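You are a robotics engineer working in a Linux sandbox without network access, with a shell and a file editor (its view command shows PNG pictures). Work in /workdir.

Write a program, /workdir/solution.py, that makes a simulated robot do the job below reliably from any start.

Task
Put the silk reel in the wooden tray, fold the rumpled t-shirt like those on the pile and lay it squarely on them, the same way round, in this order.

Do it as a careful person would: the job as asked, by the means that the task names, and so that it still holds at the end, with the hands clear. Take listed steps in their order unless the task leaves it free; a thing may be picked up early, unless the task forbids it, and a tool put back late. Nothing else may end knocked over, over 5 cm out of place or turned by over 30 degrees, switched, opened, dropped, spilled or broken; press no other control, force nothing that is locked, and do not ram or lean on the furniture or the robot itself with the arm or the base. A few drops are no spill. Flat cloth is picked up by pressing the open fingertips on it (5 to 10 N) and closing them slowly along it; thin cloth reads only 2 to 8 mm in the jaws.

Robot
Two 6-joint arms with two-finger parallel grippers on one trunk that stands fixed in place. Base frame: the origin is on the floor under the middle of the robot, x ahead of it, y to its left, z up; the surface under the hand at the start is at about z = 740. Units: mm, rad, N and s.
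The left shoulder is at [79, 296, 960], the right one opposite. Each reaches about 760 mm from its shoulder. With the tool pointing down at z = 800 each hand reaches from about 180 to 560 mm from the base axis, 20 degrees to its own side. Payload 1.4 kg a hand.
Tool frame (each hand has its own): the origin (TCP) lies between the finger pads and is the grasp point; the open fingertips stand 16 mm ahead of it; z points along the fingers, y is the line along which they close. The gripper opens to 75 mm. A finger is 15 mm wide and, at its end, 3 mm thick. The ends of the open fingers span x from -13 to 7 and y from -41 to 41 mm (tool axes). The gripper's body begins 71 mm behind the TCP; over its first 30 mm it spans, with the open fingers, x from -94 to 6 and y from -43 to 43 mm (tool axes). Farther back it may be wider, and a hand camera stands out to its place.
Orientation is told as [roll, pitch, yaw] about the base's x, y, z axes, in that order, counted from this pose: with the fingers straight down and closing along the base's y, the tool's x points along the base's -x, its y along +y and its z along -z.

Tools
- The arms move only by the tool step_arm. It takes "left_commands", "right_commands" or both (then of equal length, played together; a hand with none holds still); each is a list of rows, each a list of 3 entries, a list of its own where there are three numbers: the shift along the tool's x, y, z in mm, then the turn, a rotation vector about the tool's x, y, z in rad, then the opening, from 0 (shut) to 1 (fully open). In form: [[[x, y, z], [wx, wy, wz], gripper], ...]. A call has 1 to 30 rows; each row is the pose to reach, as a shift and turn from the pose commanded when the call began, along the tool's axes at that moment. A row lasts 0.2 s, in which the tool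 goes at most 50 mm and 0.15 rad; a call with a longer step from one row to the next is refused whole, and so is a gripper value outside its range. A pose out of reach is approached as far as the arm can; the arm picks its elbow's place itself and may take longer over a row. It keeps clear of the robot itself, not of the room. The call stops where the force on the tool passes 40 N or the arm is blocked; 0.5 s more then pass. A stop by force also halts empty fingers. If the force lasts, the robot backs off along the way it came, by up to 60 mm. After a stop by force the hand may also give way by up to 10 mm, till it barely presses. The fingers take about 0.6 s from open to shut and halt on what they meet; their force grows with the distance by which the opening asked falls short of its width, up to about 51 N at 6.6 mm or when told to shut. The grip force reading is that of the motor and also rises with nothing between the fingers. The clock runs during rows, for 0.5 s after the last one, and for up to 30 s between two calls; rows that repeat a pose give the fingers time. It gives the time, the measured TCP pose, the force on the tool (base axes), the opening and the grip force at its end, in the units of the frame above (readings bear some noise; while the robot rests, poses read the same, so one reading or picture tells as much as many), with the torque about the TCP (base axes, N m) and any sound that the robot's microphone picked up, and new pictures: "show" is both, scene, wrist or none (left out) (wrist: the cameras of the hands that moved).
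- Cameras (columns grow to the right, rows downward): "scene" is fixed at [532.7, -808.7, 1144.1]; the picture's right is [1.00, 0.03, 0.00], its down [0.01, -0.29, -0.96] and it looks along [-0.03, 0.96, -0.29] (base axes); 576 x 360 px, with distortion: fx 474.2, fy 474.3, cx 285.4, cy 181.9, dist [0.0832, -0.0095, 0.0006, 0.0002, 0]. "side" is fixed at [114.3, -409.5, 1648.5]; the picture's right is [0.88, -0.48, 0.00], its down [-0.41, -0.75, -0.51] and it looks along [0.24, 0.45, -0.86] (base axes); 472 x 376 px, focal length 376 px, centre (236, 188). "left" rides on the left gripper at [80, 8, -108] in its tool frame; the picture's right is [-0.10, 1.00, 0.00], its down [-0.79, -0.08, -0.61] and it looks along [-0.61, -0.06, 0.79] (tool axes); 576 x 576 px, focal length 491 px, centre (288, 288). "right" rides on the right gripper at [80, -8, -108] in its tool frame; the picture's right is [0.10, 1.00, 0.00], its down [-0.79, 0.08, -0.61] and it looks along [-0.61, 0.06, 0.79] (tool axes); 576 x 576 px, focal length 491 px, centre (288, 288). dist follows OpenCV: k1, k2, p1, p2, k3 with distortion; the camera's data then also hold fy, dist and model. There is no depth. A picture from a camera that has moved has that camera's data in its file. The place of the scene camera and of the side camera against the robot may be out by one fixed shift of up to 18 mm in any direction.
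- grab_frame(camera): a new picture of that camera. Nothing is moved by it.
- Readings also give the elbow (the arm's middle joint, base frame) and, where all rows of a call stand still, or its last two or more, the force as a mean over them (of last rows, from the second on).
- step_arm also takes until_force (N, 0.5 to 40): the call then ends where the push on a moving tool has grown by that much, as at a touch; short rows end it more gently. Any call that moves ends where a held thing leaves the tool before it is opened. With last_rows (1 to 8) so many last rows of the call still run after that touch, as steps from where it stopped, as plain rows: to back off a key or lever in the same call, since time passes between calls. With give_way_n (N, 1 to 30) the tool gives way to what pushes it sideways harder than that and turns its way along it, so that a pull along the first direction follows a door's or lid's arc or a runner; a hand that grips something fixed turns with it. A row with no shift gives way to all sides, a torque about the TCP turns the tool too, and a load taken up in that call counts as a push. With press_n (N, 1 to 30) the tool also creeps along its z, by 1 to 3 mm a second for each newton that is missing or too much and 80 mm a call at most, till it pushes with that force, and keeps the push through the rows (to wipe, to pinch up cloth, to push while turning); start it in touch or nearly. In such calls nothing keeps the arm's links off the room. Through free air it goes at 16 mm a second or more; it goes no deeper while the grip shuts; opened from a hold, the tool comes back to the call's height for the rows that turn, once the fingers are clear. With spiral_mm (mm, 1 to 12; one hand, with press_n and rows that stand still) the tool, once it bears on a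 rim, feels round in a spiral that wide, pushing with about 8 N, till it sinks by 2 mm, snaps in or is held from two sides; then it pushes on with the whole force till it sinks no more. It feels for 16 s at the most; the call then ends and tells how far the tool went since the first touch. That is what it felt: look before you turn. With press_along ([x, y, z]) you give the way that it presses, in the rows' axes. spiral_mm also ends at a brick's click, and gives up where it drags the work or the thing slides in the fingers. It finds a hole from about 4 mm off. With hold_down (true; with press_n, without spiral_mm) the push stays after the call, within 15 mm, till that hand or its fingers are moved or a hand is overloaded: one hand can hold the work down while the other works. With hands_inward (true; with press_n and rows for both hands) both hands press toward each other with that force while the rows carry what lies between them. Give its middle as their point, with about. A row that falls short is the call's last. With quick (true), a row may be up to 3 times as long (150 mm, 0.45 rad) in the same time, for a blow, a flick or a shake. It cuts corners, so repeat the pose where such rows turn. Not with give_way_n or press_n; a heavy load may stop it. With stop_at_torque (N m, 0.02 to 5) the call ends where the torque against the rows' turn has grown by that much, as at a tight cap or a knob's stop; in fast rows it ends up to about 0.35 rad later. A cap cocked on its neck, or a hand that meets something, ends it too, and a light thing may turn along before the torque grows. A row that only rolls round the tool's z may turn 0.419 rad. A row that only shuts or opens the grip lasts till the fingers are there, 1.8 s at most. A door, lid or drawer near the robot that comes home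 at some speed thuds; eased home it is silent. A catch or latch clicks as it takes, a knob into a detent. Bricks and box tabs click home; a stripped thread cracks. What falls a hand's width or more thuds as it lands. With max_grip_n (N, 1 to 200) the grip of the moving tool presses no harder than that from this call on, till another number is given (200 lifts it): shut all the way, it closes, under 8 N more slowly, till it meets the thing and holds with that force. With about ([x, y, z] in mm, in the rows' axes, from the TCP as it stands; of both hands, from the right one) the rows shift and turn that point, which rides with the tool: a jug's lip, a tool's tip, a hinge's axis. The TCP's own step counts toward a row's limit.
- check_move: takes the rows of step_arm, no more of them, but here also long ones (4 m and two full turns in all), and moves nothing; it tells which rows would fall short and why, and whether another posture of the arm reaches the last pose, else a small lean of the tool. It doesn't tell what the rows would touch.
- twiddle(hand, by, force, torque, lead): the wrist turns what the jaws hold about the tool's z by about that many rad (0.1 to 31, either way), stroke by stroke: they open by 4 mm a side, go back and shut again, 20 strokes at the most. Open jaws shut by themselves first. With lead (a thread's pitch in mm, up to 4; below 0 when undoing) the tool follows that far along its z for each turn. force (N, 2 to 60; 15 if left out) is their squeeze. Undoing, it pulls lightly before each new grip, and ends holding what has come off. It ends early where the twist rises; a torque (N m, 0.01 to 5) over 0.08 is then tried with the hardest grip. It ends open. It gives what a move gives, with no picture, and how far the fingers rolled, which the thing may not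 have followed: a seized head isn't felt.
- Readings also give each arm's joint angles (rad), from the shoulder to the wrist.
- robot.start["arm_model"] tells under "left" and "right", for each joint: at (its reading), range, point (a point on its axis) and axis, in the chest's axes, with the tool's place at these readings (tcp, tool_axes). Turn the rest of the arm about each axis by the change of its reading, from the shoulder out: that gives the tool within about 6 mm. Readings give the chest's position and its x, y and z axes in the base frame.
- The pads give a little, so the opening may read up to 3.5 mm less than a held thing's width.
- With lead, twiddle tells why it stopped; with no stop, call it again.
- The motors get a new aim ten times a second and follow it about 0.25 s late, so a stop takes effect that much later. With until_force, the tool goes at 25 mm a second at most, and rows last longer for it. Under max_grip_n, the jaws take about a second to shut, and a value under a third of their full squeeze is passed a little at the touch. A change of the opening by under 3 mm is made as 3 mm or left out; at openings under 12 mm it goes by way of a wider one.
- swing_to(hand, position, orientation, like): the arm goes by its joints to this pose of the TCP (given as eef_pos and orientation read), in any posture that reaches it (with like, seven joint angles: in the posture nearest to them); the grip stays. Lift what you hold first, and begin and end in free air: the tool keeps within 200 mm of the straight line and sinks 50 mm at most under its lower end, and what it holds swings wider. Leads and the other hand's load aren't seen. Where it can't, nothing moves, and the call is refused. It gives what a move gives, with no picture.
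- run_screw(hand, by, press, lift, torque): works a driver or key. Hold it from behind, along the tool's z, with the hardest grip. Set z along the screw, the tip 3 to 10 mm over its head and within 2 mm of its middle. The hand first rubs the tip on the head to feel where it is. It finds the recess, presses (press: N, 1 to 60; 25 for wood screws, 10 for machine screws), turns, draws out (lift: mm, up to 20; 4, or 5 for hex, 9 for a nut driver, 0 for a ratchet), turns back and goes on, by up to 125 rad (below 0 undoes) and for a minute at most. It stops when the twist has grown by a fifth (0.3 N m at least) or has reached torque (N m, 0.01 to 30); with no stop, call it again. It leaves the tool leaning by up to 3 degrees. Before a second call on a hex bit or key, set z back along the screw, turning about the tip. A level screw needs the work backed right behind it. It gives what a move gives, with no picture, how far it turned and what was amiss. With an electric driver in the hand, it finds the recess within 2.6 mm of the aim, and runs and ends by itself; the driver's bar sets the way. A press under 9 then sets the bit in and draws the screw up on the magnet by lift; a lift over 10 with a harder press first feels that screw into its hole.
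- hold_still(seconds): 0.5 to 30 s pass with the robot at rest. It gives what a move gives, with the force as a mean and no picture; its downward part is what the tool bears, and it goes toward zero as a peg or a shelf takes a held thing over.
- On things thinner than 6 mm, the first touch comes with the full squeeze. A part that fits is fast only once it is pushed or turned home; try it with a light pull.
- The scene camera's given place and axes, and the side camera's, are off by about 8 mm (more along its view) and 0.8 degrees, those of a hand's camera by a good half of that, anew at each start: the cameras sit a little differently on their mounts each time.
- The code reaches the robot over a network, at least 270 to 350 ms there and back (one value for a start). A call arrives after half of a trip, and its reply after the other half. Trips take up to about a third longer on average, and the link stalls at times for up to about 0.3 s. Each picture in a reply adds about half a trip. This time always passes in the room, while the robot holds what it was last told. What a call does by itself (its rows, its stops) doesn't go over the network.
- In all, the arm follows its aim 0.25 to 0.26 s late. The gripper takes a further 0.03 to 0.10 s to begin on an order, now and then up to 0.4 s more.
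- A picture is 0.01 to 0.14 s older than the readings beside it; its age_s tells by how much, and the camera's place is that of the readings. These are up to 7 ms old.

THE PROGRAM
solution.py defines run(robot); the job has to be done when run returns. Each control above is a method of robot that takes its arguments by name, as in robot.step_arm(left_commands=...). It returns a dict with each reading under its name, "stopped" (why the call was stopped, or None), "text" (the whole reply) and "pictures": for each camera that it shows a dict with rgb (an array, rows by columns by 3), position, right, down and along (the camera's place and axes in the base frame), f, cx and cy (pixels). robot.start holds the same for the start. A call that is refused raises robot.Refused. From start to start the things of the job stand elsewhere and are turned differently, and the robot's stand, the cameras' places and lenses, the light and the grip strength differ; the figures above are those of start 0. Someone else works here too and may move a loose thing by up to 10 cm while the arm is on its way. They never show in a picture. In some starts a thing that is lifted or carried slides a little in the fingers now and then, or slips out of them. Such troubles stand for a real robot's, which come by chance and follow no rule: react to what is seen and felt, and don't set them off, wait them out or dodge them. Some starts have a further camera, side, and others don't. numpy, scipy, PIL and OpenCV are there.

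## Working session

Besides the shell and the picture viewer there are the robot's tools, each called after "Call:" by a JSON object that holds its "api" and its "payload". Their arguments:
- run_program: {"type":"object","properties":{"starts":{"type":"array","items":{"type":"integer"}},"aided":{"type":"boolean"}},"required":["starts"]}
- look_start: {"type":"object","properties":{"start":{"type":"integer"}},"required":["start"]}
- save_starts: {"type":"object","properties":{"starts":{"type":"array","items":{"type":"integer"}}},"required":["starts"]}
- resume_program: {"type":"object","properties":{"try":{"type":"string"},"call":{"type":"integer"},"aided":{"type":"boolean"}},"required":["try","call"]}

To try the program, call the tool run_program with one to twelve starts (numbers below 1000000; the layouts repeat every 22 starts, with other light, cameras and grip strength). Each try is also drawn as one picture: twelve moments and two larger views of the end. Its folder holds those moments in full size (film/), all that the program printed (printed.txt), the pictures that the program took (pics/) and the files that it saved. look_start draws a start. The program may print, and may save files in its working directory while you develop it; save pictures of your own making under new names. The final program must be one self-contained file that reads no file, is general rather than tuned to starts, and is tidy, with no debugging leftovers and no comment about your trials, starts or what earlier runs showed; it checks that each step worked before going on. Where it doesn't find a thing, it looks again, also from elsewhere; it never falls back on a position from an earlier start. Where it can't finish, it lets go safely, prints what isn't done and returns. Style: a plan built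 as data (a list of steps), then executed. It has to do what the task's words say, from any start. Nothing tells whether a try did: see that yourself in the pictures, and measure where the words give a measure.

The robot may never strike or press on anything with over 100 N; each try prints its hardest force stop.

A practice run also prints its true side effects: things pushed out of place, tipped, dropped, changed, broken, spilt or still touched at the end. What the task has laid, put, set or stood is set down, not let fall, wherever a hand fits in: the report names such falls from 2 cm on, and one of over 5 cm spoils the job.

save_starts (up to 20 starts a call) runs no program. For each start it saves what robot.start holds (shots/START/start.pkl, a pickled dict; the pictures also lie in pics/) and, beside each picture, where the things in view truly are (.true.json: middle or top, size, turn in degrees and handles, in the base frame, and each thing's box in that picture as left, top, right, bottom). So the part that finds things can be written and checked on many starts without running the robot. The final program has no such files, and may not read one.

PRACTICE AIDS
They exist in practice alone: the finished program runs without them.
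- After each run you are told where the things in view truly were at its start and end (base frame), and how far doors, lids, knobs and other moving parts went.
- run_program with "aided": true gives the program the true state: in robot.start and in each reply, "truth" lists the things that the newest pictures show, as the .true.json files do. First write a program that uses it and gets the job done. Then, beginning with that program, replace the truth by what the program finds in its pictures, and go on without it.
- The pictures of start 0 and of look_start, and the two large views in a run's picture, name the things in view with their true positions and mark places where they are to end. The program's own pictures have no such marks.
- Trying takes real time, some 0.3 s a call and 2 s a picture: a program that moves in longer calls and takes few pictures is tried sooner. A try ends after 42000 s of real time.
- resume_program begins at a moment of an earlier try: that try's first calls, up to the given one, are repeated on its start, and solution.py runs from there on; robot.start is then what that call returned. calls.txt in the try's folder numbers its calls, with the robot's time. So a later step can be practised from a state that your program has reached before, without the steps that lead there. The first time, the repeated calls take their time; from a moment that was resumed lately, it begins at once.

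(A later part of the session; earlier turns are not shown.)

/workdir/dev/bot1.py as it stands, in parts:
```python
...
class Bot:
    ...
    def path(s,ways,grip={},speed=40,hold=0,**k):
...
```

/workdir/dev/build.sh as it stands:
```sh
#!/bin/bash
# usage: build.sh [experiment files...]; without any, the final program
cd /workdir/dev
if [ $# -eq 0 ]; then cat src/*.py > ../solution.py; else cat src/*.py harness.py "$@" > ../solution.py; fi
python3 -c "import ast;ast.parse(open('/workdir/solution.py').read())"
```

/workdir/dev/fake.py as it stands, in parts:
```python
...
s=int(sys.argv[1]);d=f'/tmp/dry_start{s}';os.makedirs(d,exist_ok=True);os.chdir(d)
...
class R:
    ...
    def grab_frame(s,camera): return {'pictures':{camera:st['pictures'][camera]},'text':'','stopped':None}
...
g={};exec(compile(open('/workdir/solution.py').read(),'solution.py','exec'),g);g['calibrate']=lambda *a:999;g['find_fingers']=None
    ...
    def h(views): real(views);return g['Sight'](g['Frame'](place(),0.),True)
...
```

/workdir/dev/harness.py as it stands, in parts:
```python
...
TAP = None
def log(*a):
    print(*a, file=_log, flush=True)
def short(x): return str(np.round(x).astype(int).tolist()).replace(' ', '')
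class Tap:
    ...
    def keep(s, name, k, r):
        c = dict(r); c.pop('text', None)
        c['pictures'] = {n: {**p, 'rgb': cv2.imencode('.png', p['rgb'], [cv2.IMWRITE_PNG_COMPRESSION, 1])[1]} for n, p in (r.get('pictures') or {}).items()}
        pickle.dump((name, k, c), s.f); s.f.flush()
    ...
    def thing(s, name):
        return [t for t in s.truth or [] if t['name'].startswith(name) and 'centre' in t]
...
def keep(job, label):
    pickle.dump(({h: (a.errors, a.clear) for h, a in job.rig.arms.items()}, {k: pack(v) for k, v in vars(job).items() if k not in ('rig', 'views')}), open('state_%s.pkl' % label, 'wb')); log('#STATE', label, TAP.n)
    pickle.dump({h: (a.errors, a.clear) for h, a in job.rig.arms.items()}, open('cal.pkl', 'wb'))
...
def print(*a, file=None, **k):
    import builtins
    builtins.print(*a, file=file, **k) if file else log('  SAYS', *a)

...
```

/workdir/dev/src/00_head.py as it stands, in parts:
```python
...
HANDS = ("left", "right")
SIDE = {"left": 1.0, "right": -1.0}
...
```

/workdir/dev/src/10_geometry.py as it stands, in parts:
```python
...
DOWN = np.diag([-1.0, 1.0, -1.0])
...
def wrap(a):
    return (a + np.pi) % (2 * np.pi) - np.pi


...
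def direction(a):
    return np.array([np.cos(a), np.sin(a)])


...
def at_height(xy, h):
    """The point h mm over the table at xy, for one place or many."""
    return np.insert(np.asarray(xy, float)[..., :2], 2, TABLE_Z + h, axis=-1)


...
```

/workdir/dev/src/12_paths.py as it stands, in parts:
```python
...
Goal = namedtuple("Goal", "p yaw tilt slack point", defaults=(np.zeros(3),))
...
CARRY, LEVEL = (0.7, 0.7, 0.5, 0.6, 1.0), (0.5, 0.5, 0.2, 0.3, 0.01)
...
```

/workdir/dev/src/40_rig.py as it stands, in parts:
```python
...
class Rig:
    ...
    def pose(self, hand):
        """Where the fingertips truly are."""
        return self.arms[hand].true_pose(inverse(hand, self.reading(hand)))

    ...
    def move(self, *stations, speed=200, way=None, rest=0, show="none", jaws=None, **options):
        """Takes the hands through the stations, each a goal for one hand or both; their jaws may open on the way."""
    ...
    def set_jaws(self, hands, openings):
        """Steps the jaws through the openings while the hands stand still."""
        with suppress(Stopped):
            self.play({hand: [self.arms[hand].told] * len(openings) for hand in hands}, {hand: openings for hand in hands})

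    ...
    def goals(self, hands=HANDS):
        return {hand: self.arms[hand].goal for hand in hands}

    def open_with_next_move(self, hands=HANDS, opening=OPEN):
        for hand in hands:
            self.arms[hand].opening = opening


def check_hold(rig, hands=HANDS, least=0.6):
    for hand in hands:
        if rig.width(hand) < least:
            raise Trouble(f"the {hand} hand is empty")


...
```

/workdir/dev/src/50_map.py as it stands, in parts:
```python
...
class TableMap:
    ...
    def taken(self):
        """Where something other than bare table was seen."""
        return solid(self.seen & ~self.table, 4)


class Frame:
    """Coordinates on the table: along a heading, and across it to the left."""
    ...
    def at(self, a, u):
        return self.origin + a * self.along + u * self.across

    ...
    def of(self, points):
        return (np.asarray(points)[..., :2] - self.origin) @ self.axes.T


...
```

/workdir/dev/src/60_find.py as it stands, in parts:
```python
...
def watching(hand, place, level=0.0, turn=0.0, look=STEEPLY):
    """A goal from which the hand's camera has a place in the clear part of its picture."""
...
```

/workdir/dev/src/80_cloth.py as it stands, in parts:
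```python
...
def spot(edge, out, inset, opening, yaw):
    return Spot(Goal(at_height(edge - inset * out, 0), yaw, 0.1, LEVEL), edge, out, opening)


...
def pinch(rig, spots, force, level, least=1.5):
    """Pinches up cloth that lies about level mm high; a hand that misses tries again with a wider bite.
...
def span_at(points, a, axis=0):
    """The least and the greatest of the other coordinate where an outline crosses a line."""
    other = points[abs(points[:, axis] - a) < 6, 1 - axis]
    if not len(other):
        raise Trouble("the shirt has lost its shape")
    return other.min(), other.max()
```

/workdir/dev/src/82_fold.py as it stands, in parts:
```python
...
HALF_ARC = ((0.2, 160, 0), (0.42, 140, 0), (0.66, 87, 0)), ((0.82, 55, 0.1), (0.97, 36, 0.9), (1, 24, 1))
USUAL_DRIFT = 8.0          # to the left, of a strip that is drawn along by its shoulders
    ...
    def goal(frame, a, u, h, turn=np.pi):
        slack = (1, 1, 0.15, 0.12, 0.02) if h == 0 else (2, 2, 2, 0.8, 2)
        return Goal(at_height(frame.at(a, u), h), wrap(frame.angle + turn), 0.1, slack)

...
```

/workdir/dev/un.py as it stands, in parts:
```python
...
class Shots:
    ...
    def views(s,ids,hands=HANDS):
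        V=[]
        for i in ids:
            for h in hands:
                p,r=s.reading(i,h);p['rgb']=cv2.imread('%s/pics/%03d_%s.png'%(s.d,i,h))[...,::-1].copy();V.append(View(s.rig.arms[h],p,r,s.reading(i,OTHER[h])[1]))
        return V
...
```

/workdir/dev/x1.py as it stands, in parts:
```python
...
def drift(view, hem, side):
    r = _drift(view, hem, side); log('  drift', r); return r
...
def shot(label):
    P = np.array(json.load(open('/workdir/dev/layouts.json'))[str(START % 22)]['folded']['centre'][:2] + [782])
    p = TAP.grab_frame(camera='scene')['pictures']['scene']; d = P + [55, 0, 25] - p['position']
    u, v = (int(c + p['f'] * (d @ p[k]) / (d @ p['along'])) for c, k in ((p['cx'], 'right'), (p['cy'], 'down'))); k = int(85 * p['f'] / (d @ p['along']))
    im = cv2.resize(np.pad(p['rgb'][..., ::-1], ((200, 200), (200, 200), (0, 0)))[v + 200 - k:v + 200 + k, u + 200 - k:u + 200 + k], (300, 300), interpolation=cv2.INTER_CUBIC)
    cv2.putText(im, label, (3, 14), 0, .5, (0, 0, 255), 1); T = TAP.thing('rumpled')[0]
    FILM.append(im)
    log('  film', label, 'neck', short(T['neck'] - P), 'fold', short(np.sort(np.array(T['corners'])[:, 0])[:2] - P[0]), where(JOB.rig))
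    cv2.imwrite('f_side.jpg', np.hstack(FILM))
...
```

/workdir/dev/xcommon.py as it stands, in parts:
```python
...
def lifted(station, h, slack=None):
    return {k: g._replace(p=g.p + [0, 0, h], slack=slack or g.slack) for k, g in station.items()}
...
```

View /workdir/dev/t2.png

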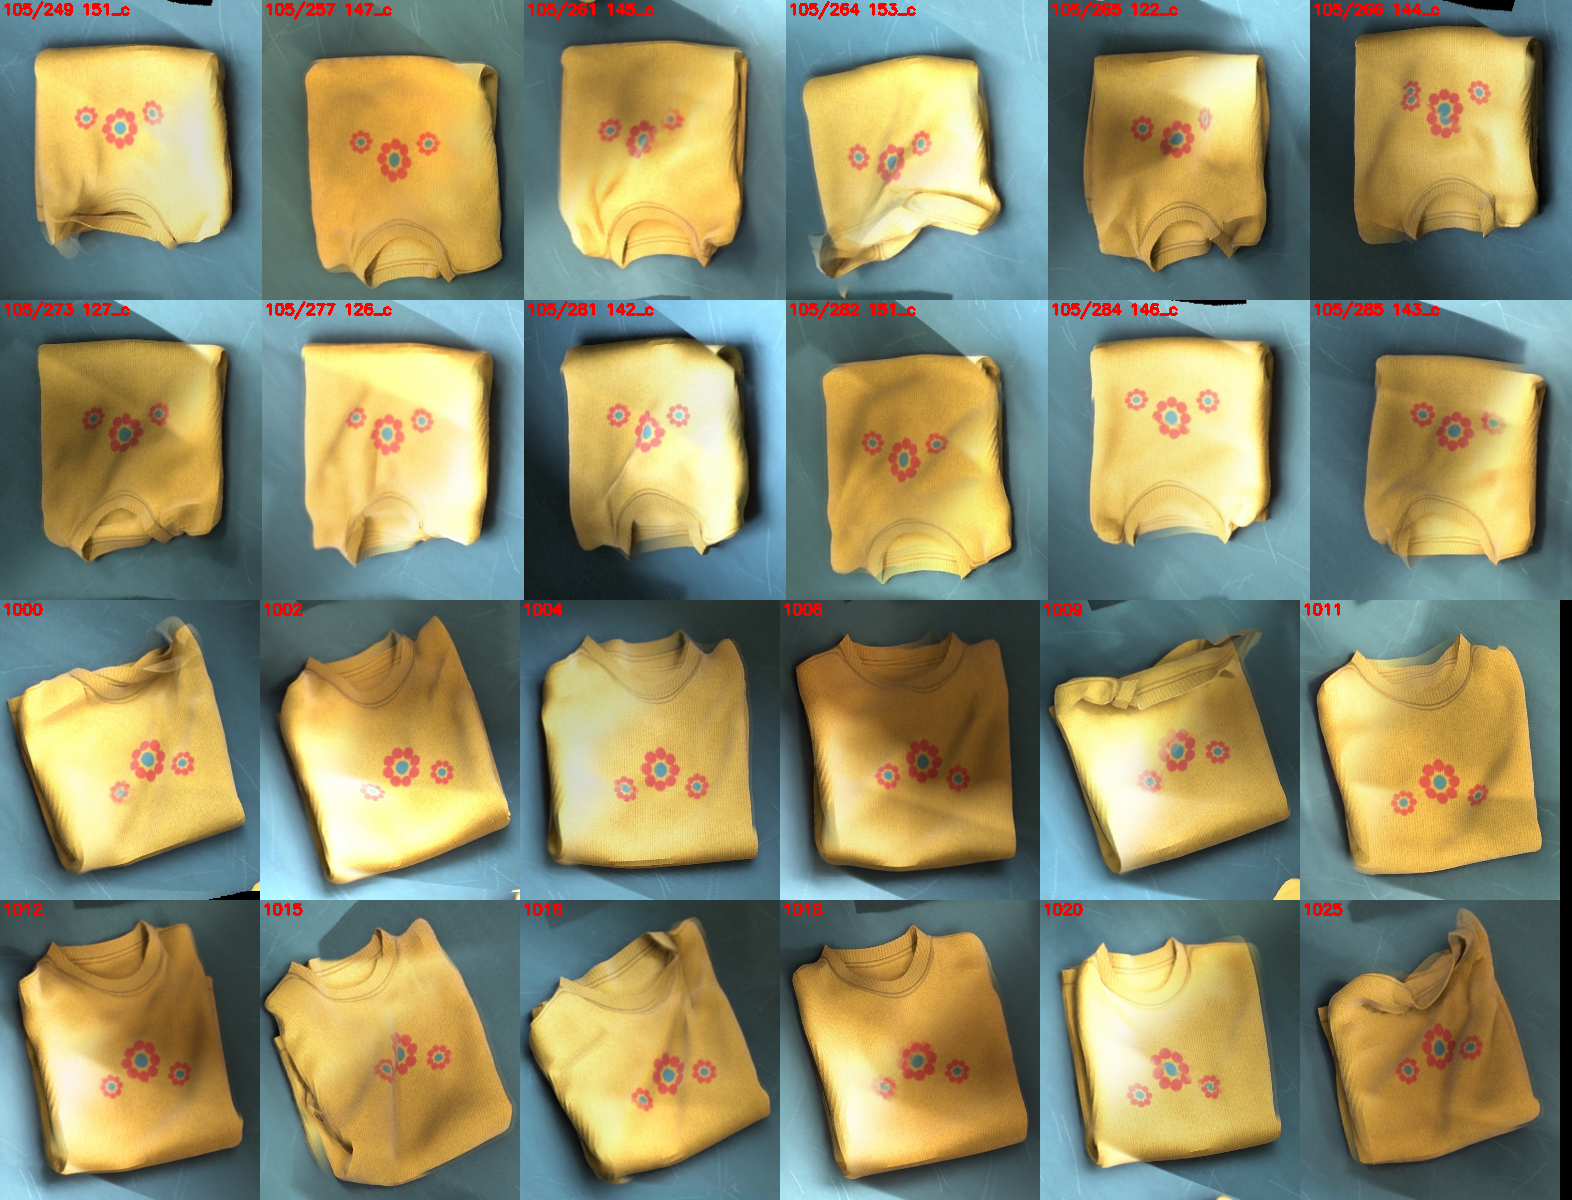

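```bash
cd /workdir/dev; cat > x2.py <<'E'
TW = {'left': 1.65, 'right': 1.65}; END = 18; REST = 1; SW = -42; POST = None; INW = 10; OPENING = 24.0; APART = -12
CFILM = []
def cshot(label):
    P = at_height(JOB.landing + 40 * JOB.hem.along, 30); row = []
    for cam in ('scene', 'side'):
        if cam not in TAP.start['pictures'] and cam == 'side' and not SIDECAM: continue
        p = TAP.grab_frame(camera=cam)['pictures'][cam]; d = P - p['position']
        u, v = (int(c + p['f'] * (d @ p[k]) / (d @ p['along'])) for c, k in ((p['cx'], 'right'), (p['cy'], 'down'))); k = int(135 * p['f'] / (d @ p['along']))
        im = cv2.resize(np.pad(p['rgb'][..., ::-1], ((200, 200), (200, 200), (0, 0)))[v + 200 - k * 2 // 3:v + 200 + k * 2 // 3, u + 200 - k:u + 200 + k], (330, 220), interpolation=cv2.INTER_CUBIC)
        cv2.putText(im, label, (3, 14), 0, .5, (0, 0, 255), 1); row.append(im)
    CFILM.append(np.vstack(row)); cv2.imwrite('f_c.jpg', np.hstack(CFILM)); F = Frame(JOB.landing, JOB.hem.angle)
    for T in TAP.thing('rumpled'): log('  film', label, 'neck', short(F.of(T['neck'])), T['neck'][2] - 740, 'top', T['top_z'] - 740, *[h[0] + short([*F.of(JOB.rig.pose(h).p), JOB.rig.pose(h).p[2] - 740]) for h in HANDS])
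SIDECAM = False
def fold_in_half(job):
    rig, hem = job.rig, job.hem
    points, spots = hem.of(job.shirt), {}
    yaws = {"left": wrap(hem.angle + 0.1), "right": wrap(hem.angle + np.pi)}
    for index, hand in enumerate(HANDS):
        side = span_at(points, points[:, 0].max() - 60)[index]
        a = span_at(points, side + SIDE[hand] * 16, axis=1)[1] - END
        spots[hand] = spot(hem.at(a, span_at(points, a - 10)[index]), -SIDE[hand] * hem.across, 12, 36, yaws[hand])
    held = {hand: hem.of(taken.goal.p) for hand, taken in pinch(rig, spots, force=8, level=8).items()}
    start, middle = np.mean(list(held.values()), axis=0)

    def hold(a, h, turned_over, aside=0.0, twist=0.0):
        station = {}
        for hand, (own, u) in held.items():
            ahead, higher = (own - start) * direction(np.pi * turned_over)
            place = at_height(hem.at(a + ahead, u + aside + SIDE[hand] * INW * min(twist + 0.4, 1)), h + higher)
            station[hand] = Goal(place, yaws[hand] + SIDE[hand] * TW[hand] * twist, 0.1, (0.7, 0.7, 0.15, 0.4, 1.0))
        return station

    def arc(part, aside):
        return (hold(far + (end - far) * share, h, 0.3 + 0.7 * share, aside * min(0.3 + share, 1), twist) for share, h, twist in part)

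    landing = hem.of(job.landing)[0]
    far, end = landing + start - 81, landing + 8 + END
    sides = np.median([span_at(points, a) for a in range(25, 150, 20)], axis=0)
    rig.move(hold(start - 4, 40, 0.1), hold(start + 0.3 * (far - start), 132, 0.25), hold(far, 165, 0.3), speed=100, rest=2)
    check_hold(rig)
    rig.move(*arc(HALF_ARC[0], USUAL_DRIFT + sides.mean() - middle), speed=100, rest=REST, show="wrist")
    for v in rig.views(): cv2.imwrite('h_0_%s.jpg' % v.arm.hand[0], v.rgb[..., ::-1])
    aside = drift(rig.views()[0], Frame(hem.at(landing, 0), hem.angle), sides[0]) + sides.mean() - middle
    cshot('pause')
    rig.move(*arc(HALF_ARC[1], aside), speed=100, show='wrist')
    for v in rig.views(): cv2.imwrite('h_1_%s.jpg' % v.arm.hand[0], v.rgb[..., ::-1])
    check_hold(rig); cshot('down'); log('#DOWN', TAP.n)
    job.strip = Frame(hem.at(end + 45, middle + aside), hem.angle); keep(job, 'H')
    crelease()
def crelease():
    rig, hem = JOB.rig, JOB.hem
    rig.set_jaws(HANDS, [OPENING]); cshot('open')
    def by(st, a, u, h): return {hand: g._replace(p=g.p + [*(a * hem.along + SIDE[hand] * u * hem.across), h], slack=CARRY) for hand, g in st.items()}
    swept = by(rig.goals(), SW, APART, 2)
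    rig.move(swept, speed=120); cshot('swept')
    if POST:
        st = [by(swept, *p) for p in POST]; rig.move(*st, speed=100); cshot('post'); swept = st[-1]
    rig.move(lifted(swept, 25), lifted(swept, 80), speed=120); cshot('up')
    rig.open_with_next_move()
E
cat > queue.txt <<'E'
105_start264 B C TRIES=1
105_start249 B C TRIES=1
E
./build.sh x1.py x2.py; ls ../runs/105_start264/pics | head -5;  ls ../runs/105_start249/pics | head -5; grep STATE ../runs/105_start264/log.txt ../runs/105_start249/log.txt; cat fake.py | head -60
```

```text
000_left.json
000_left.png
000_right.json
000_right.png
000_scene.json
000_left.json
000_left.png
000_right.json
000_right.png
000_scene.json
../runs/105_start264/log.txt:#STATE S 18
../runs/105_start264/log.txt:#STATE R 82
../runs/105_start264/log.txt:#STATE A 108
../runs/105_start264/log.txt:#STATE B 128
../runs/105_start264/log.txt:#STATE C 153
../runs/105_start264/log.txt:#STATE D 187
../runs/105_start264/log.txt:#STATE E 222
../runs/105_start249/log.txt:#STATE S 18
../runs/105_start249/log.txt:#STATE R 82
../runs/105_start249/log.txt:#STATE A 106
../runs/105_start249/log.txt:#STATE B 127
../runs/105_start249/log.txt:#STATE C 151
../runs/105_start249/log.txt:#STATE D 191
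../runs/105_start249/log.txt:#STATE E 226
# dry run: ideal robot, pictures replayed; only to catch coding errors
import sys,os,pickle,numpy as np,json,glob
from scipy.spatial.transform import Rotation as Rot
s=int(sys.argv[1]);d=f'/tmp/dry_start{s}';os.makedirs(d,exist_ok=True);os.chdir(d)
if os.path.exists('log.txt'): os.remove('log.txt')
st=pickle.load(open(f'/workdir/shots/{s%22}/start.pkl','rb'));st['truth']=json.load(open(f'/workdir/shots/{s%22}/pics/000_side.true.json'))['things']
D=np.diag([-1.,1,-1])
class R:
    class Refused(Exception): pass
    start=st
    def __init__(s): s.r=dict(st)
    def step_arm(s,**k):
        r=dict(s.r);r['pictures']={}
        for h in('left','right'):
            if h+'_commands' in k:
                rows=k[h+'_commands'];assert 1<=len(rows)<=30
                a=np.array([[0,0,0]]+[x[0] for x in rows]);assert np.linalg.norm(np.diff(a,axis=0),axis=1).max()<=50,('step',a)
                w=Rot.from_rotvec([[0,0,0]]+[x[1] for x in rows]);assert (w[:-1].inv()*w[1:]).magnitude().max()<=.15,'turn'
                assert all(0<=x[2]<=1 for x in rows)
                A=Rot.from_euler('xyz',r[h+'_orientation']).as_matrix()@D
                r[h+'_eef_pos']=list(np.array(r[h+'_eef_pos'])+A@rows[-1][0]);r[h+'_orientation']=list(Rot.from_matrix(A@w[-1].as_matrix()@D).as_euler('xyz'))
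                r[h+'_gripper_width']=max(R.thick,rows[-1][2]*75)
                if k.get('show')=='wrist':
                    p=st['pictures'][h];A0=Rot.from_euler('xyz',st[h+'_orientation']).as_matrix()@D;A=Rot.from_euler('xyz',r[h+'_orientation']).as_matrix()@D;T=A@A0.T
                    q=dict(p,position=np.array(r[h+'_eef_pos'])+T@(p['position']-st[h+'_eef_pos']),right=T@p['right'],down=T@p['down'],along=T@p['along'])
                    sys.path.insert(0,'/workdir/dev');from vis import project;import cv2
                    u,v=np.meshgrid(np.arange(576)-287.5,np.arange(576)-287.5);dd=u[...,None]*q['right']+v[...,None]*q['down']+491.1*q['along']
                    P=q['position']+dd*((742-q['position'][2])/np.minimum(dd[...,2:],-1));c=st['pictures']['side'];a,b=project(c,P)
                    q['rgb']=cv2.remap(c['rgb'],a.astype('f4'),b.astype('f4'),1);r['pictures'][h]=q
        s.r=r;return r
    def check_move(s,**k): return {'text':'every row is in reach'}
    def swing_to(s,**k): return dict(s.r,pictures={})
    def grab_frame(s,camera): return {'pictures':{camera:st['pictures'][camera]},'text':'','stopped':None}
    def hold_still(s,seconds): return dict(s.r,pictures={})
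g={};exec(compile(open('/workdir/solution.py').read(),'solution.py','exec'),g);g['calibrate']=lambda *a:999;g['find_fingers']=None
_A=g['Arm'].__init__
def init(s,*h):
    _A(s,*h);import cv2;s.clear=np.zeros((576,576),'u1');cv2.fillPoly(s.clear,[np.array(g['CLEAR_OF_GRIPPER'])],1);s.clear[:]=1
g['Arm'].__init__=init
SH={4:[(195,92),(220,57),(220,-57),(173,-140),(92,-255),(10,-193),(27,-159),(-220,-156),(-220,92)],8:[(195,92),(220,57),(220,-57),(195,-92),(-220,-92),(-220,92)],14:[(110,92),(110,-92),(-90,-92),(-112,-57),(-112,57),(-90,92)]}
_see=g['see_shirt']
def see(job,frame,targets,level):
    _see(job,frame,targets,level)
    if level in SH: job.shirt=g['outlines'](g['painted'](frame.placed(np.array(SH[level]))))[0]
g['see_shirt']=see;g['edge_shift']=lambda *a:0.0
T={t['name'].split()[0]:t for t in st['truth'] if 'centre' in t}
import json;T=json.load(open('/workdir/dev/layouts.json'))[str(s%22)];where={'reel':np.array(T['silk']['centre'][:2])}
def fake(f,place):
    real=g[f]
    def h(views): real(views);return g['Sight'](g['Frame'](place(),0.),True)
    g[f]=h
fake('find_reel',lambda:where['reel']);fake('find_tray',lambda:T['wooden']['centre']);fake('find_pile',lambda:T['folded']['centre'])
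_carry=g['carry_reel'];g['reel_near']=lambda v,p:g['Sight'](g['Frame'](p[0],0.),True) if len(p) else None
def carry(job):
    R.thick=30;r=_carry(job);R.thick=7.2;where['reel']=job.reel.frame.origin;return r
def _old(job):
    R.thick=30;_carry(job);R.thick=7.2;where['reel']=job.reel.frame.origin
g['carry_reel']=carry;R.thick=7.2;g['is_over_tray']=lambda *a:True
_oh=g['overhang'];g['overhang']=lambda job:_oh(job)*0
g['run'](R())
```

```bash
cd /workdir/dev; cat > queue.txt <<'E'
105_start264 B C TRIES=1; POST=[(-35, 10, 8)]
E
```

```text
(no output)
```

Call:
{"api": "resume_program", "payload": {"try": "105_start264", "call": 128, "aided": true}}

```text
start 264: the program ran to its end; ended at 288 s after 37 calls; force stops 0; side effects: none; picture: runs/107_start264/film.png
truly, at the start (base frame, mm): silk reel middle [666.0, -145.0, 761.0], turned -50.0 degrees; wooden tray top [285.0, 405.0, 744.0], turned -107.0 degrees; rumpled t-shirt middle [372.0, 119.0, 748.0], its own corners (two of the hem, then the upper outer ends) [[300.0, 270.0, 742.0], [173.0, 49.0, 742.0], [415.0, -121.0, 743.0], [429.0, 317.0, 741.0]], the middle of its top edge [547.0, 110.0, 742.0], 67% lying open; folded yellow t-shirt middle [338.0, -267.0, 771.0], turned -89.0 degrees; wooden tray middle [285.0, 405.0, 750.0], turned -107.0 degrees; folded yellow t-shirt middle [349.0, -274.0, 750.0], turned -91.0 degrees; neck disc middle [319.0, -555.0, 744.0], turned -90.0 degrees; shoulder piece middle [222.0, -555.0, 753.0], turned -77.0 degrees; form slice middle [318.0, -672.0, 753.0], turned -95.0 degrees; bun foot middle [221.0, -672.0, 754.0], turned -78.0 degrees; form slice middle [418.0, -672.0, 753.0], turned -97.0 degrees; form slice middle [315.0, -794.0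, 753.0], turned -100.0 degrees
truly, at the end (base frame, mm): silk reel middle [283.0, 407.0, 766.0], turned 56.0 degrees; wooden tray top [285.0, 405.0, 744.0], turned -107.0 degrees; rumpled t-shirt middle [519.0, -15.0, 752.0], its own corners (two of the hem, then the upper outer ends) [[536.0, 78.0, 751.0], [592.0, 40.0, 746.0], [494.0, 32.0, 754.0], [557.0, 12.0, 745.0]], the middle of its top edge [592.0, 71.0, 742.0], 29% lying open; folded yellow t-shirt middle [338.0, -267.0, 771.0], turned -89.0 degrees; folded yellow t-shirt middle [349.0, -274.0, 750.0], turned -91.0 degrees; wooden tray middle [285.0, 405.0, 750.0], turned -107.0 degrees
```

```bash
cd /workdir/dev; cat > fc.py <<'E'
import sys,glob,cv2,numpy as np,os
rows=[]
for n in sys.argv[1:]:
    d=glob.glob('/workdir/runs/%03d_start*'%int(n))[0]
    print(os.path.basename(d));os.system("grep -v '^#' %s/log.txt | cut -c1-200"%d)
    f=cv2.imread(d+'/f_c.jpg');o=sorted(glob.glob(d+'/o_*_c.jpg'))
    if o: o=cv2.imread(o[-1]);f=np.hstack([f,cv2.resize(o,(o.shape[1]*f.shape[0]//o.shape[0],f.shape[0]))])
    rows.append(f)
w=max(r.shape[1] for r in rows);cv2.imwrite('t.png',np.vstack([np.pad(r,((0,0),(0,w-r.shape[1]),(0,0))) for r in rows]))
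E
python3 fc.py 107; python3 -c "
import cv2,numpy as np,glob
a=cv2.imread('t.png');b=np.hstack([cv2.imread(p)[:400] for p in sorted(glob.glob('../runs/107_start264/h_*.jpg'))]);b=cv2.resize(b,(a.shape[1],b.shape[0]*a.shape[1]//b.shape[1]));cv2.imwrite('t.png',np.vstack([a,b]))"
```

```text
105_start264 B TRIES=1; POST=[(-35, 10, 8)] 
  matches 99 room 686 666 True
C t 235.0
  pinch l-0 r-2 l off[5,-4,0] ang[-120,1,2] w4.0 r off[-6,2,-1] ang[62,5,2] w5.8
  hold l off[3,-2,-3] ang[-119,4,13] w3.6 r off[-3,0,-2] ang[56,7,3] w5.4
  drift 21.0
  film pause neck [143,27] 82.0 top 114.0 l[129,-69,85] r[125,85,88]
  hold l off[6,-2,2] ang[-23,18,-23] w3.6 r off[-2,3,3] ang[-34,-3,36] w3.6
  film down neck [23,49] 48.0 top 57.0 l[28,-47,26] r[20,94,27]
  film open neck [-27,45] 31.0 top 55.0 l[29,-49,26] r[18,96,26]
  film swept neck [-33,44] 2.0 top 39.0 l[-11,-67,23] r[-21,108,27]
  film post neck [-34,43] 2.0 top 39.0 l[-46,-59,33] r[-55,97,34]
  film up neck [-34,43] 2.0 top 39.0 l[-47,-57,112] r[-54,97,106]
  seen 4 area 40 a -109..113 [-91,103] [-97,104] [-93,102] [-90,101] sides [191,195,186,208] top 39 TRUE [[-81,-30],[-79,38],[-19,-40],[-37,24],[-105,21]]
  fit 2 [112,7] miss 4.9
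107_start264
```

View /workdir/dev/t.png

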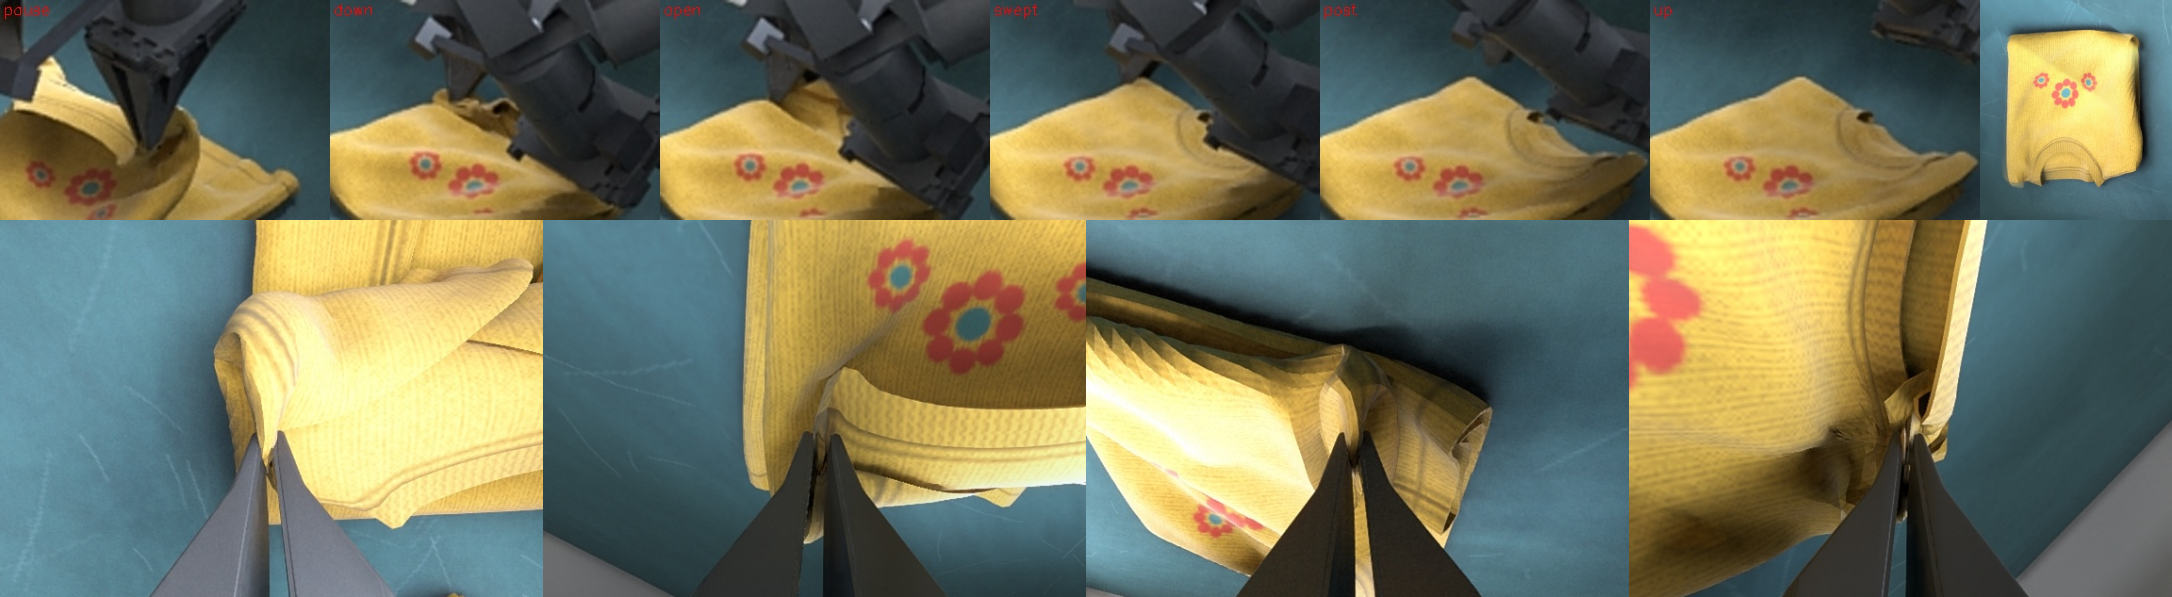

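```bash
cd /workdir/dev; cat > queue.txt <<'E'
105_start264 B C TRIES=1; TW={'left':2.2,'right':2.1}
105_start264 B C TRIES=1; INW=2
105_start264 B C TRIES=1; END=12
E
```

```text
(no output)
```

Call:
{"api": "resume_program", "payload": {"try": "105_start264", "call": 128, "aided": true}}

```text
start 264: the program ran to its end; ended at 290 s after 32 calls; force stops 0; side effects: none; picture: runs/108_start264/film.png
truly, at the start (base frame, mm): silk reel middle [666.0, -145.0, 761.0], turned -50.0 degrees; wooden tray top [285.0, 405.0, 744.0], turned -107.0 degrees; rumpled t-shirt middle [372.0, 119.0, 748.0], its own corners (two of the hem, then the upper outer ends) [[300.0, 270.0, 742.0], [173.0, 49.0, 742.0], [415.0, -121.0, 743.0], [429.0, 317.0, 741.0]], the middle of its top edge [547.0, 110.0, 742.0], 67% lying open; folded yellow t-shirt middle [338.0, -267.0, 771.0], turned -89.0 degrees; wooden tray middle [285.0, 405.0, 750.0], turned -107.0 degrees; folded yellow t-shirt middle [349.0, -274.0, 750.0], turned -91.0 degrees; neck disc middle [319.0, -555.0, 744.0], turned -90.0 degrees; shoulder piece middle [222.0, -555.0, 753.0], turned -77.0 degrees; form slice middle [318.0, -672.0, 753.0], turned -95.0 degrees; bun foot middle [221.0, -672.0, 754.0], turned -78.0 degrees; form slice middle [418.0, -672.0, 753.0], turned -97.0 degrees; form slice middle [315.0, -794.0, 753.0], turned -100.0 degrees
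truly, at the end (base frame, mm): silk reel middle [283.0, 407.0, 766.0], turned 56.0 degrees; wooden tray top [285.0, 405.0, 744.0], turned -107.0 degrees; rumpled t-shirt middle [538.0, -10.0, 753.0], its own corners (two of the hem, then the upper outer ends) [[542.0, 76.0, 751.0], [597.0, 42.0, 746.0], [513.0, 44.0, 758.0], [575.0, 35.0, 749.0]], the middle of its top edge [607.0, 88.0, 742.0], 30% lying open; folded yellow t-shirt middle [338.0, -267.0, 771.0], turned -89.0 degrees; folded yellow t-shirt middle [349.0, -274.0, 750.0], turned -91.0 degrees; wooden tray middle [285.0, 405.0, 750.0], turned -107.0 degrees
```

Call:
{"api": "resume_program", "payload": {"try": "105_start264", "call": 128, "aided": true}}

```text
start 264: the program ran to its end; ended at 283 s after 32 calls; force stops 0; side effects: none; picture: runs/109_start264/film.png
truly, at the start (base frame, mm): silk reel middle [666.0, -145.0, 761.0], turned -50.0 degrees; wooden tray top [285.0, 405.0, 744.0], turned -107.0 degrees; rumpled t-shirt middle [372.0, 119.0, 748.0], its own corners (two of the hem, then the upper outer ends) [[300.0, 270.0, 742.0], [173.0, 49.0, 742.0], [415.0, -121.0, 743.0], [429.0, 317.0, 741.0]], the middle of its top edge [547.0, 110.0, 742.0], 67% lying open; folded yellow t-shirt middle [338.0, -267.0, 771.0], turned -89.0 degrees; wooden tray middle [285.0, 405.0, 750.0], turned -107.0 degrees; folded yellow t-shirt middle [349.0, -274.0, 750.0], turned -91.0 degrees; neck disc middle [319.0, -555.0, 744.0], turned -90.0 degrees; shoulder piece middle [222.0, -555.0, 753.0], turned -77.0 degrees; form slice middle [318.0, -672.0, 753.0], turned -95.0 degrees; bun foot middle [221.0, -672.0, 754.0], turned -78.0 degrees; form slice middle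 [418.0, -672.0, 753.0], turned -97.0 degrees; form slice middle [315.0, -794.0, 753.0], turned -100.0 degrees
truly, at the end (base frame, mm): silk reel middle [283.0, 407.0, 766.0], turned 56.0 degrees; wooden tray top [285.0, 405.0, 744.0], turned -107.0 degrees; rumpled t-shirt middle [531.0, -6.0, 754.0], its own corners (two of the hem, then the upper outer ends) [[534.0, 75.0, 750.0], [583.0, 47.0, 746.0], [502.0, 46.0, 759.0], [573.0, 41.0, 749.0]], the middle of its top edge [581.0, 21.0, 770.0], 25% lying open; folded yellow t-shirt middle [338.0, -267.0, 771.0], turned -89.0 degrees; folded yellow t-shirt middle [349.0, -274.0, 750.0], turned -91.0 degrees; wooden tray middle [285.0, 405.0, 750.0], turned -107.0 degrees
```

Call:
{"api": "resume_program", "payload": {"try": "105_start264", "call": 128, "aided": true}}

```text
start 264: the program ran to its end; ended at 284 s after 32 calls; force stops 0; side effects: none; picture: runs/110_start264/film.png
truly, at the start (base frame, mm): silk reel middle [666.0, -145.0, 761.0], turned -50.0 degrees; wooden tray top [285.0, 405.0, 744.0], turned -107.0 degrees; rumpled t-shirt middle [372.0, 119.0, 748.0], its own corners (two of the hem, then the upper outer ends) [[300.0, 270.0, 742.0], [173.0, 49.0, 742.0], [415.0, -121.0, 743.0], [429.0, 317.0, 741.0]], the middle of its top edge [547.0, 110.0, 742.0], 67% lying open; folded yellow t-shirt middle [338.0, -267.0, 771.0], turned -89.0 degrees; wooden tray middle [285.0, 405.0, 750.0], turned -107.0 degrees; folded yellow t-shirt middle [349.0, -274.0, 750.0], turned -91.0 degrees; neck disc middle [319.0, -555.0, 744.0], turned -90.0 degrees; shoulder piece middle [222.0, -555.0, 753.0], turned -77.0 degrees; form slice middle [318.0, -672.0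, 753.0], turned -95.0 degrees; bun foot middle [221.0, -672.0, 754.0], turned -78.0 degrees; form slice middle [418.0, -672.0, 753.0], turned -97.0 degrees; form slice middle [315.0, -794.0, 753.0], turned -100.0 degrees
truly, at the end (base frame, mm): silk reel middle [283.0, 407.0, 766.0], turned 56.0 degrees; wooden tray top [285.0, 405.0, 744.0], turned -107.0 degrees; rumpled t-shirt middle [515.0, 1.0, 753.0], its own corners (two of the hem, then the upper outer ends) [[526.0, 83.0, 751.0], [577.0, 47.0, 746.0], [492.0, 61.0, 758.0], [548.0, 31.0, 746.0]], the middle of its top edge [584.0, 100.0, 742.0], 30% lying open; folded yellow t-shirt middle [338.0, -267.0, 771.0], turned -89.0 degrees; folded yellow t-shirt middle [349.0, -274.0, 750.0], turned -91.0 degrees; wooden tray middle [285.0, 405.0, 750.0], turned -107.0 degrees
```

```bash
cd /workdir/dev; python3 fc.py 108 109 110 | grep -v 'matches\|^C t\|fit'
```

```text
105_start264 B TRIES=1; TW={'left':2.2,'right':2.1} 
  pinch l-0 r-2 l off[5,-4,0] ang[-120,1,2] w4.3 r off[-6,2,-1] ang[62,5,2] w4.0
  hold l off[4,-2,-2] ang[-119,4,13] w4.0 r off[-4,1,-2] ang[57,7,3] w4.0
  drift 25.0
  film pause neck [141,28] 82.0 top 115.0 l[128,-69,85] r[124,85,88]
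  hold l off[9,-3,3] ang[8,3,-18] w3.6 r off[-4,7,6] ang[-60,-15,28] w3.6
  film down neck [23,52] 50.0 top 59.0 l[28,-40,27] r[18,94,30]
  film open neck [32,55] 53.0 top 65.0 l[29,-46,26] r[18,96,27]
  film swept neck [-55,48] 18.0 top 57.0 l[-11,-64,22] r[-19,110,25]
  film up neck [-57,47] 2.0 top 46.0 l[-10,-62,102] r[-19,112,99]
  seen 4 area 42 a -135..102 [-62,110] [-93,115] [-83,115] [-78,113] sides [189,182,187,208] top 46 TRUE [[-82,-28],[-84,37],[-39,-34],[-66,22],[-128,20]]
105_start264 B TRIES=1; INW=2 
  pinch l-0 r-2 l off[7,-5,0] ang[-120,1,2] w4.3 r off[-6,2,-2] ang[62,5,2] w4.0
  hold l off[4,-2,-1] ang[-119,5,13] w4.0 r off[-6,1,-2] ang[57,7,4] w4.0
  drift 22.0
  film pause neck [142,27] 84.0 top 115.0 l[129,-70,87] r[125,86,88]
  hold l off[13,-3,4] ang[-24,20,-21] w4.0 r off[-10,6,0] ang[-34,-4,36] w3.6
  film down neck [39,50] 41.0 top 65.0 l[26,-47,28] r[23,95,24]
  film open neck [44,50] 30.0 top 59.0 l[29,-54,26] r[19,100,26]
  film swept neck [22,61] 29.0 top 54.0 l[-12,-73,24] r[-21,118,27]
  film up neck [14,60] 30.0 top 53.0 l[-11,-73,103] r[-18,115,97]
  seen 4 area 35 a -126..102 [17,96] [-95,99] [-90,104] [-81,109] sides [186,167,187,201] top 53 TRUE [[-77,-31],[-80,26],[-35,-42],[-70,21],[-57,38]]
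105_start264 B TRIES=1; END=12 
  pinch l-6 r-4 l off[4,-5,-1] ang[-121,2,2] w2.9 r off[-8,2,-2] ang[63,5,2] w3.2
  hold l off[4,-2,-1] ang[-119,4,15] w2.9 r off[-4,2,-3] ang[57,6,3] w3.2
  drift 14.0
  film pause neck [133,21] 85.0 top 116.0 l[127,-66,86] r[122,81,88]
  hold l off[10,-6,4] ang[-22,2,-17] w2.9 r off[-7,7,4] ang[-34,-9,38] w2.9
  film down neck [31,35] 32.0 top 46.0 l[24,-46,28] r[14,77,28]
  film open neck [35,31] 28.0 top 54.0 l[25,-54,26] r[15,79,25]
  film swept neck [-11,27] 31.0 top 56.0 l[-17,-71,21] r[-30,99,30]
  film up neck [-54,21] 2.0 top 42.0 l[-17,-71,102] r[-25,98,97]
  seen 4 area 42 a -130..113 [-91,87] [-102,93] [-97,96] [-93,99] sides [193,202,191,212] top 42 TRUE [[-73,-34],[-71,29],[-36,-50],[-42,13],[-119,6]]
108_start264
109_start264
110_start264
```

View /workdir/dev/t.png

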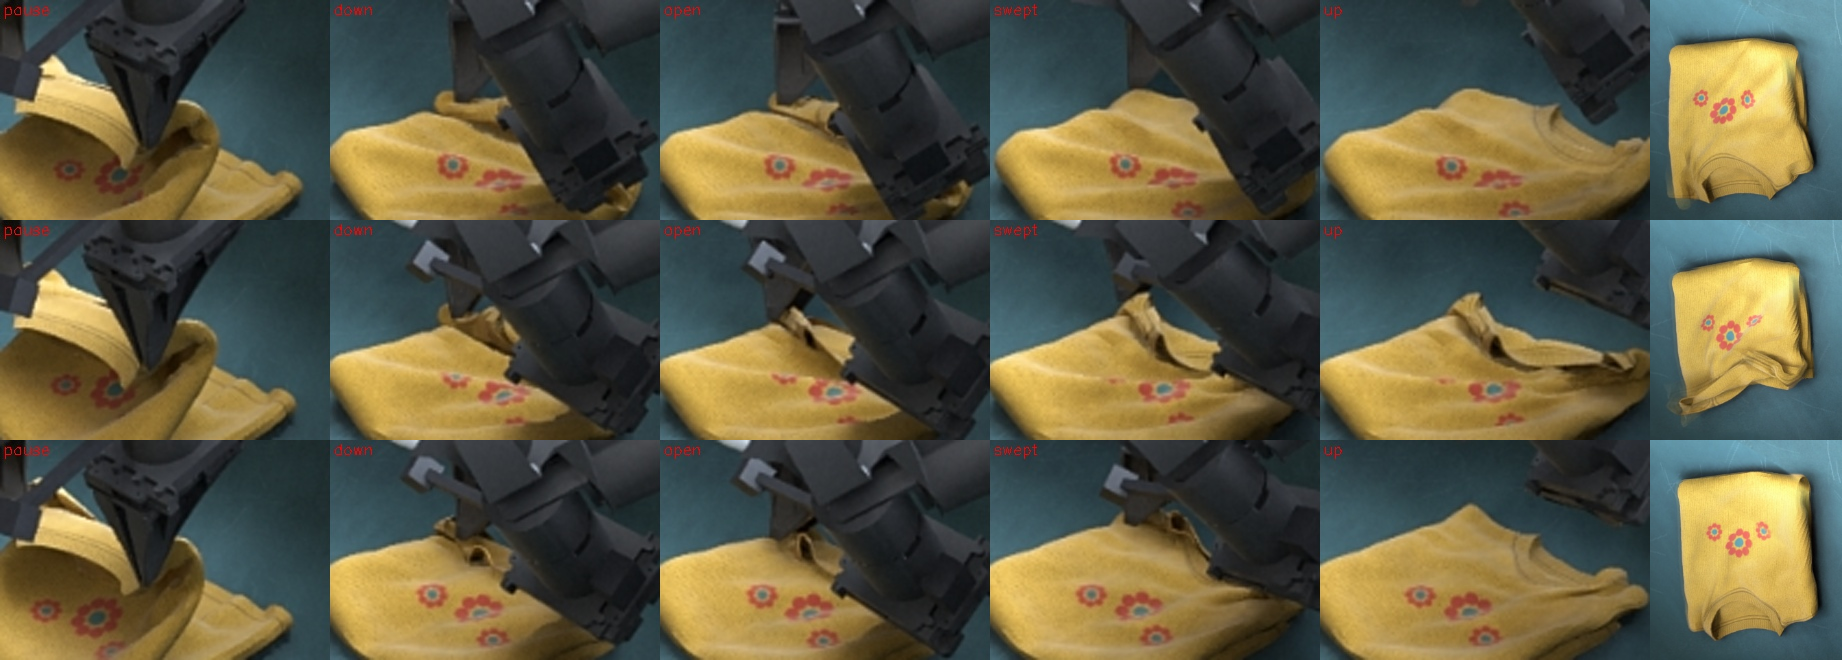

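```bash
cd /workdir/dev; cat >> x2.py <<'E'
    if RAKE: rake(*RAKE)
RAKE = None
def rake(a0, a1, h0, h1):
    rig = JOB.rig; F = Frame(JOB.strip.at(-53 - END, 0), JOB.strip.angle)
    def at(a, h): return {'right': Goal(at_height(F.at(a, 0), h), wrap(F.angle + np.pi), 0.4, (0.7, 0.5, 0.2, 0.5, 0.03))}
    rig.move({'left': watching('left', JOB.strip.at(-70, -60), 14), **at(a0, h0 + 55)}, at(a0, h0), speed=150); cshot('rake0')
    rig.move(at(0, h1), at(a1, h1), at(a1, h1 + 60), speed=100); cshot('raked')
E
./build.sh x1.py x2.py; cat > queue.txt <<'E'
105_start264 B C TRIES=1; INW=2; RAKE=(85, -55, 28, 22)
105_start264 B C TRIES=1; INW=20; RAKE=(85, -55, 28, 22)
E
sed -i "s/PLANS = .*/PLANS = {None: (\"SRABCDE\", \"RAKE=(85,-55,28,22)\")}/" x1.py; ./build.sh x1.py x2.py; timeout 550 python3 fake.py 0; grep -v '^#' /tmp/dry_start0/log.txt | sed -n '/^C t/,/^D t/p' | cut -c1-150; tail -3 /tmp/dry_start0/log.txt | cut -c1-200; cat src/60_find.py | sed -n 1,60p
```

```text
C t 0.0
  pinch l off[-18,13,-30] ang[-120,3,-4] w7.2 r off[-19,-6,-33] ang[56,2,3] w7.2
  hold l off[-2,-3,-4] ang[-121,3,11] w7.2 r off[-2,-3,3] ang[55,4,1] w7.2
  drift 8.0
  film pause neck [-25,-6] 2.0 top 54.0 l[127,-63,85] r[126,88,83]
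  hold l off[-1,3,-4] ang[-25,0,-17] w7.2 r off[1,0,-4] ang[-40,-8,33] w7.2
  film down neck [-25,-6] 2.0 top 54.0 l[24,-59,20] r[25,85,20]
  film open neck [-25,-6] 2.0 top 54.0 l[24,-59,20] r[25,85,20]
  film swept neck [-25,-6] 2.0 top 54.0 l[-18,-71,30] r[-18,95,21]
  film up neck [-25,-6] 2.0 top 54.0 l[-14,-71,110] r[-16,94,110]
  film rake0 neck [-25,-6] 2.0 top 54.0 l[16,-119,209] r[84,13,24]
  film raked neck [-25,-6] 2.0 top 54.0 l[14,-121,217] r[-55,16,89]
  seen 6 area 93 a -193..174 [-261,-133] [-326,-17] [-343,2] [-310,-4] sides [225,367,290,320] top 54 TRUE [[-86,-314],[168,-291],[169,4],[-199,-235],
  fit -1 [111,-1] miss 1.6
D t 0.0
  exam E top 12.0 z -34.0 box [[80,589],[-165,316],[66,141],[227,418]] neck [209,377] own [[-38,537],[-165,316],[77,146],[91,584]] pile [0,0] print - -
#244 grab_frame real 0 t None w None None  
#STATE E 244


# ---------------------------------------------------------------- looking for things

# Viewpoints for either hand: distance from the shoulder, inward swing, height, tilt and turn (mm and degrees).
SURVEY = [(230, -15, 195, -15, 0), (300, -12, 250, 0, 0), (330, 15, 200, 10, 85), (400, 10, 150, 0, 40),
          (400, 10, 150, 0, -40), (480, 20, 180, 15, 0), (320, 33, 245, 0, 0), (230, 35, 195, -15, 0)]
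OUTSKIRTS = [(250, 0, 230, 10, 80), (420, -5, 220, 15, 60), (500, 0, 220, 20, 0), (380, 25, 260, 20, -30)]
PARKING = (300, -12, 250, 0, 0)

# Ways to watch a place: the fingertips' height, their least and greatest tilt, and the place's angle off their axis.
Look = namedtuple("Look", "height least most angle")
STEEPLY, ASLANT, PAST_A_LOAD = Look(210, -0.3, 0.2, 0.48), Look(150, 0.3, 0.4, 0.48), Look(230, -0.1, 0.4, 0.29)

REEL_RADIUS, REEL_LENGTH = 16.5, 42.0
TRAY_SIZE, TRAY_HEIGHT, TRAY_FLOOR = np.array([130.0, 110.0]), 20.0, 5.0
PILE_HEIGHT = 42.0
FOLDED = np.array([(-114, 0), (-114, 92), (88, 92), (114, 57), (102, 35), (102, -35), (114, -57), (88, -92),
                   (-114, -92), (-114, 0)], float)       # outline of a folded shirt, the collar ahead

Sight = namedtuple("Sight", "frame sure lying", defaults=(False,))


def viewpoint(hand, radius, inward, height, tilt, turn):
    swing = -SIDE[hand] * np.radians(inward)
    place = shoulder(hand)[:2] + radius * direction(swing)
    return Goal(at_height(place, height), swing + SIDE[hand] * np.radians(turn), np.radians(tilt), LOOK)


def alone(hand, goal):
    """A station for one hand, with the other out of its way."""
    return {hand: goal, OTHER[hand]: viewpoint(OTHER[hand], *PARKING)}


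def nearer_hand(place):
    return min(HANDS, key=lambda hand: reach(hand, place))


def watching(hand, place, level=0.0, turn=0.0, look=STEEPLY):
    """A goal from which the hand's camera has a place in the clear part of its picture."""
    h, yaw = look.height + 0.6 * level, azimuth(hand, place) + turn
    tilt = np.clip((reach(hand, place) - 520) / 460, look.least, look.most)
    camera, ray = np.array([(82, 0, -124), (-np.sin(look.angle), 0, np.cos(look.angle))]) @ attitude(yaw, tilt).T
    middle = camera - ray * (h - level + camera[2]) / ray[2]
    return Goal(at_height(place - middle[:2], h), yaw, tilt, LOOK)


def gaze(rig, viewpoints):
    return [view for v in viewpoints for view in rig.look({hand: viewpoint(hand, *v) for hand in HANDS}).values()]


def inspect(rig, hand, place, level=0.0, look=STEEPLY):
    """Views of a place from the two sides that suit the arm best."""
    turns = np.arange(-1.6, 1.7, 0.2)
    stations = [alone(hand, watching(hand, place, level, turn, look)) for turn in turns]
    costs = postures(rig.arms, stations)[1] + 3 * turns ** 2
    first = np.argmin(costs[:-4] + costs[4:])
    return [rig.look(stations[index])[hand] for index in (first, first + 4)]
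```

Call:
{"api": "resume_program", "payload": {"try": "105_start264", "call": 128, "aided": true}}

```text
start 264: the program ran to its end; ended at 295 s after 38 calls; force stops 0; side effects: none; picture: runs/111_start264/film.png
truly, at the start (base frame, mm): silk reel middle [666.0, -145.0, 761.0], turned -50.0 degrees; wooden tray top [285.0, 405.0, 744.0], turned -107.0 degrees; rumpled t-shirt middle [372.0, 119.0, 748.0], its own corners (two of the hem, then the upper outer ends) [[300.0, 270.0, 742.0], [173.0, 49.0, 742.0], [415.0, -121.0, 743.0], [429.0, 317.0, 741.0]], the middle of its top edge [547.0, 110.0, 742.0], 67% lying open; folded yellow t-shirt middle [338.0, -267.0, 771.0], turned -89.0 degrees; wooden tray middle [285.0, 405.0, 750.0], turned -107.0 degrees; folded yellow t-shirt middle [349.0, -274.0, 750.0], turned -91.0 degrees; neck disc middle [319.0, -555.0, 744.0], turned -90.0 degrees; shoulder piece middle [222.0, -555.0, 753.0], turned -77.0 degrees; form slice middle [318.0, -672.0, 753.0], turned -95.0 degrees; bun foot middle [221.0, -672.0, 754.0], turned -78.0 degrees; form slice middle [418.0, -672.0, 753.0], turned -97.0 degrees; form slice middle [315.0, -794.0, 753.0], turned -100.0 degrees
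truly, at the end (base frame, mm): silk reel middle [283.0, 407.0, 766.0], turned 56.0 degrees; wooden tray top [285.0, 405.0, 744.0], turned -107.0 degrees; rumpled t-shirt middle [574.0, 56.0, 753.0], its own corners (two of the hem, then the upper outer ends) [[610.0, 126.0, 750.0], [640.0, 72.0, 746.0], [578.0, 118.0, 758.0], [638.0, 80.0, 747.0]], the middle of its top edge [660.0, 83.0, 779.0], 28% lying open; folded yellow t-shirt middle [338.0, -267.0, 771.0], turned -89.0 degrees; folded yellow t-shirt middle [349.0, -274.0, 750.0], turned -91.0 degrees; wooden tray middle [285.0, 405.0, 750.0], turned -107.0 degrees
```

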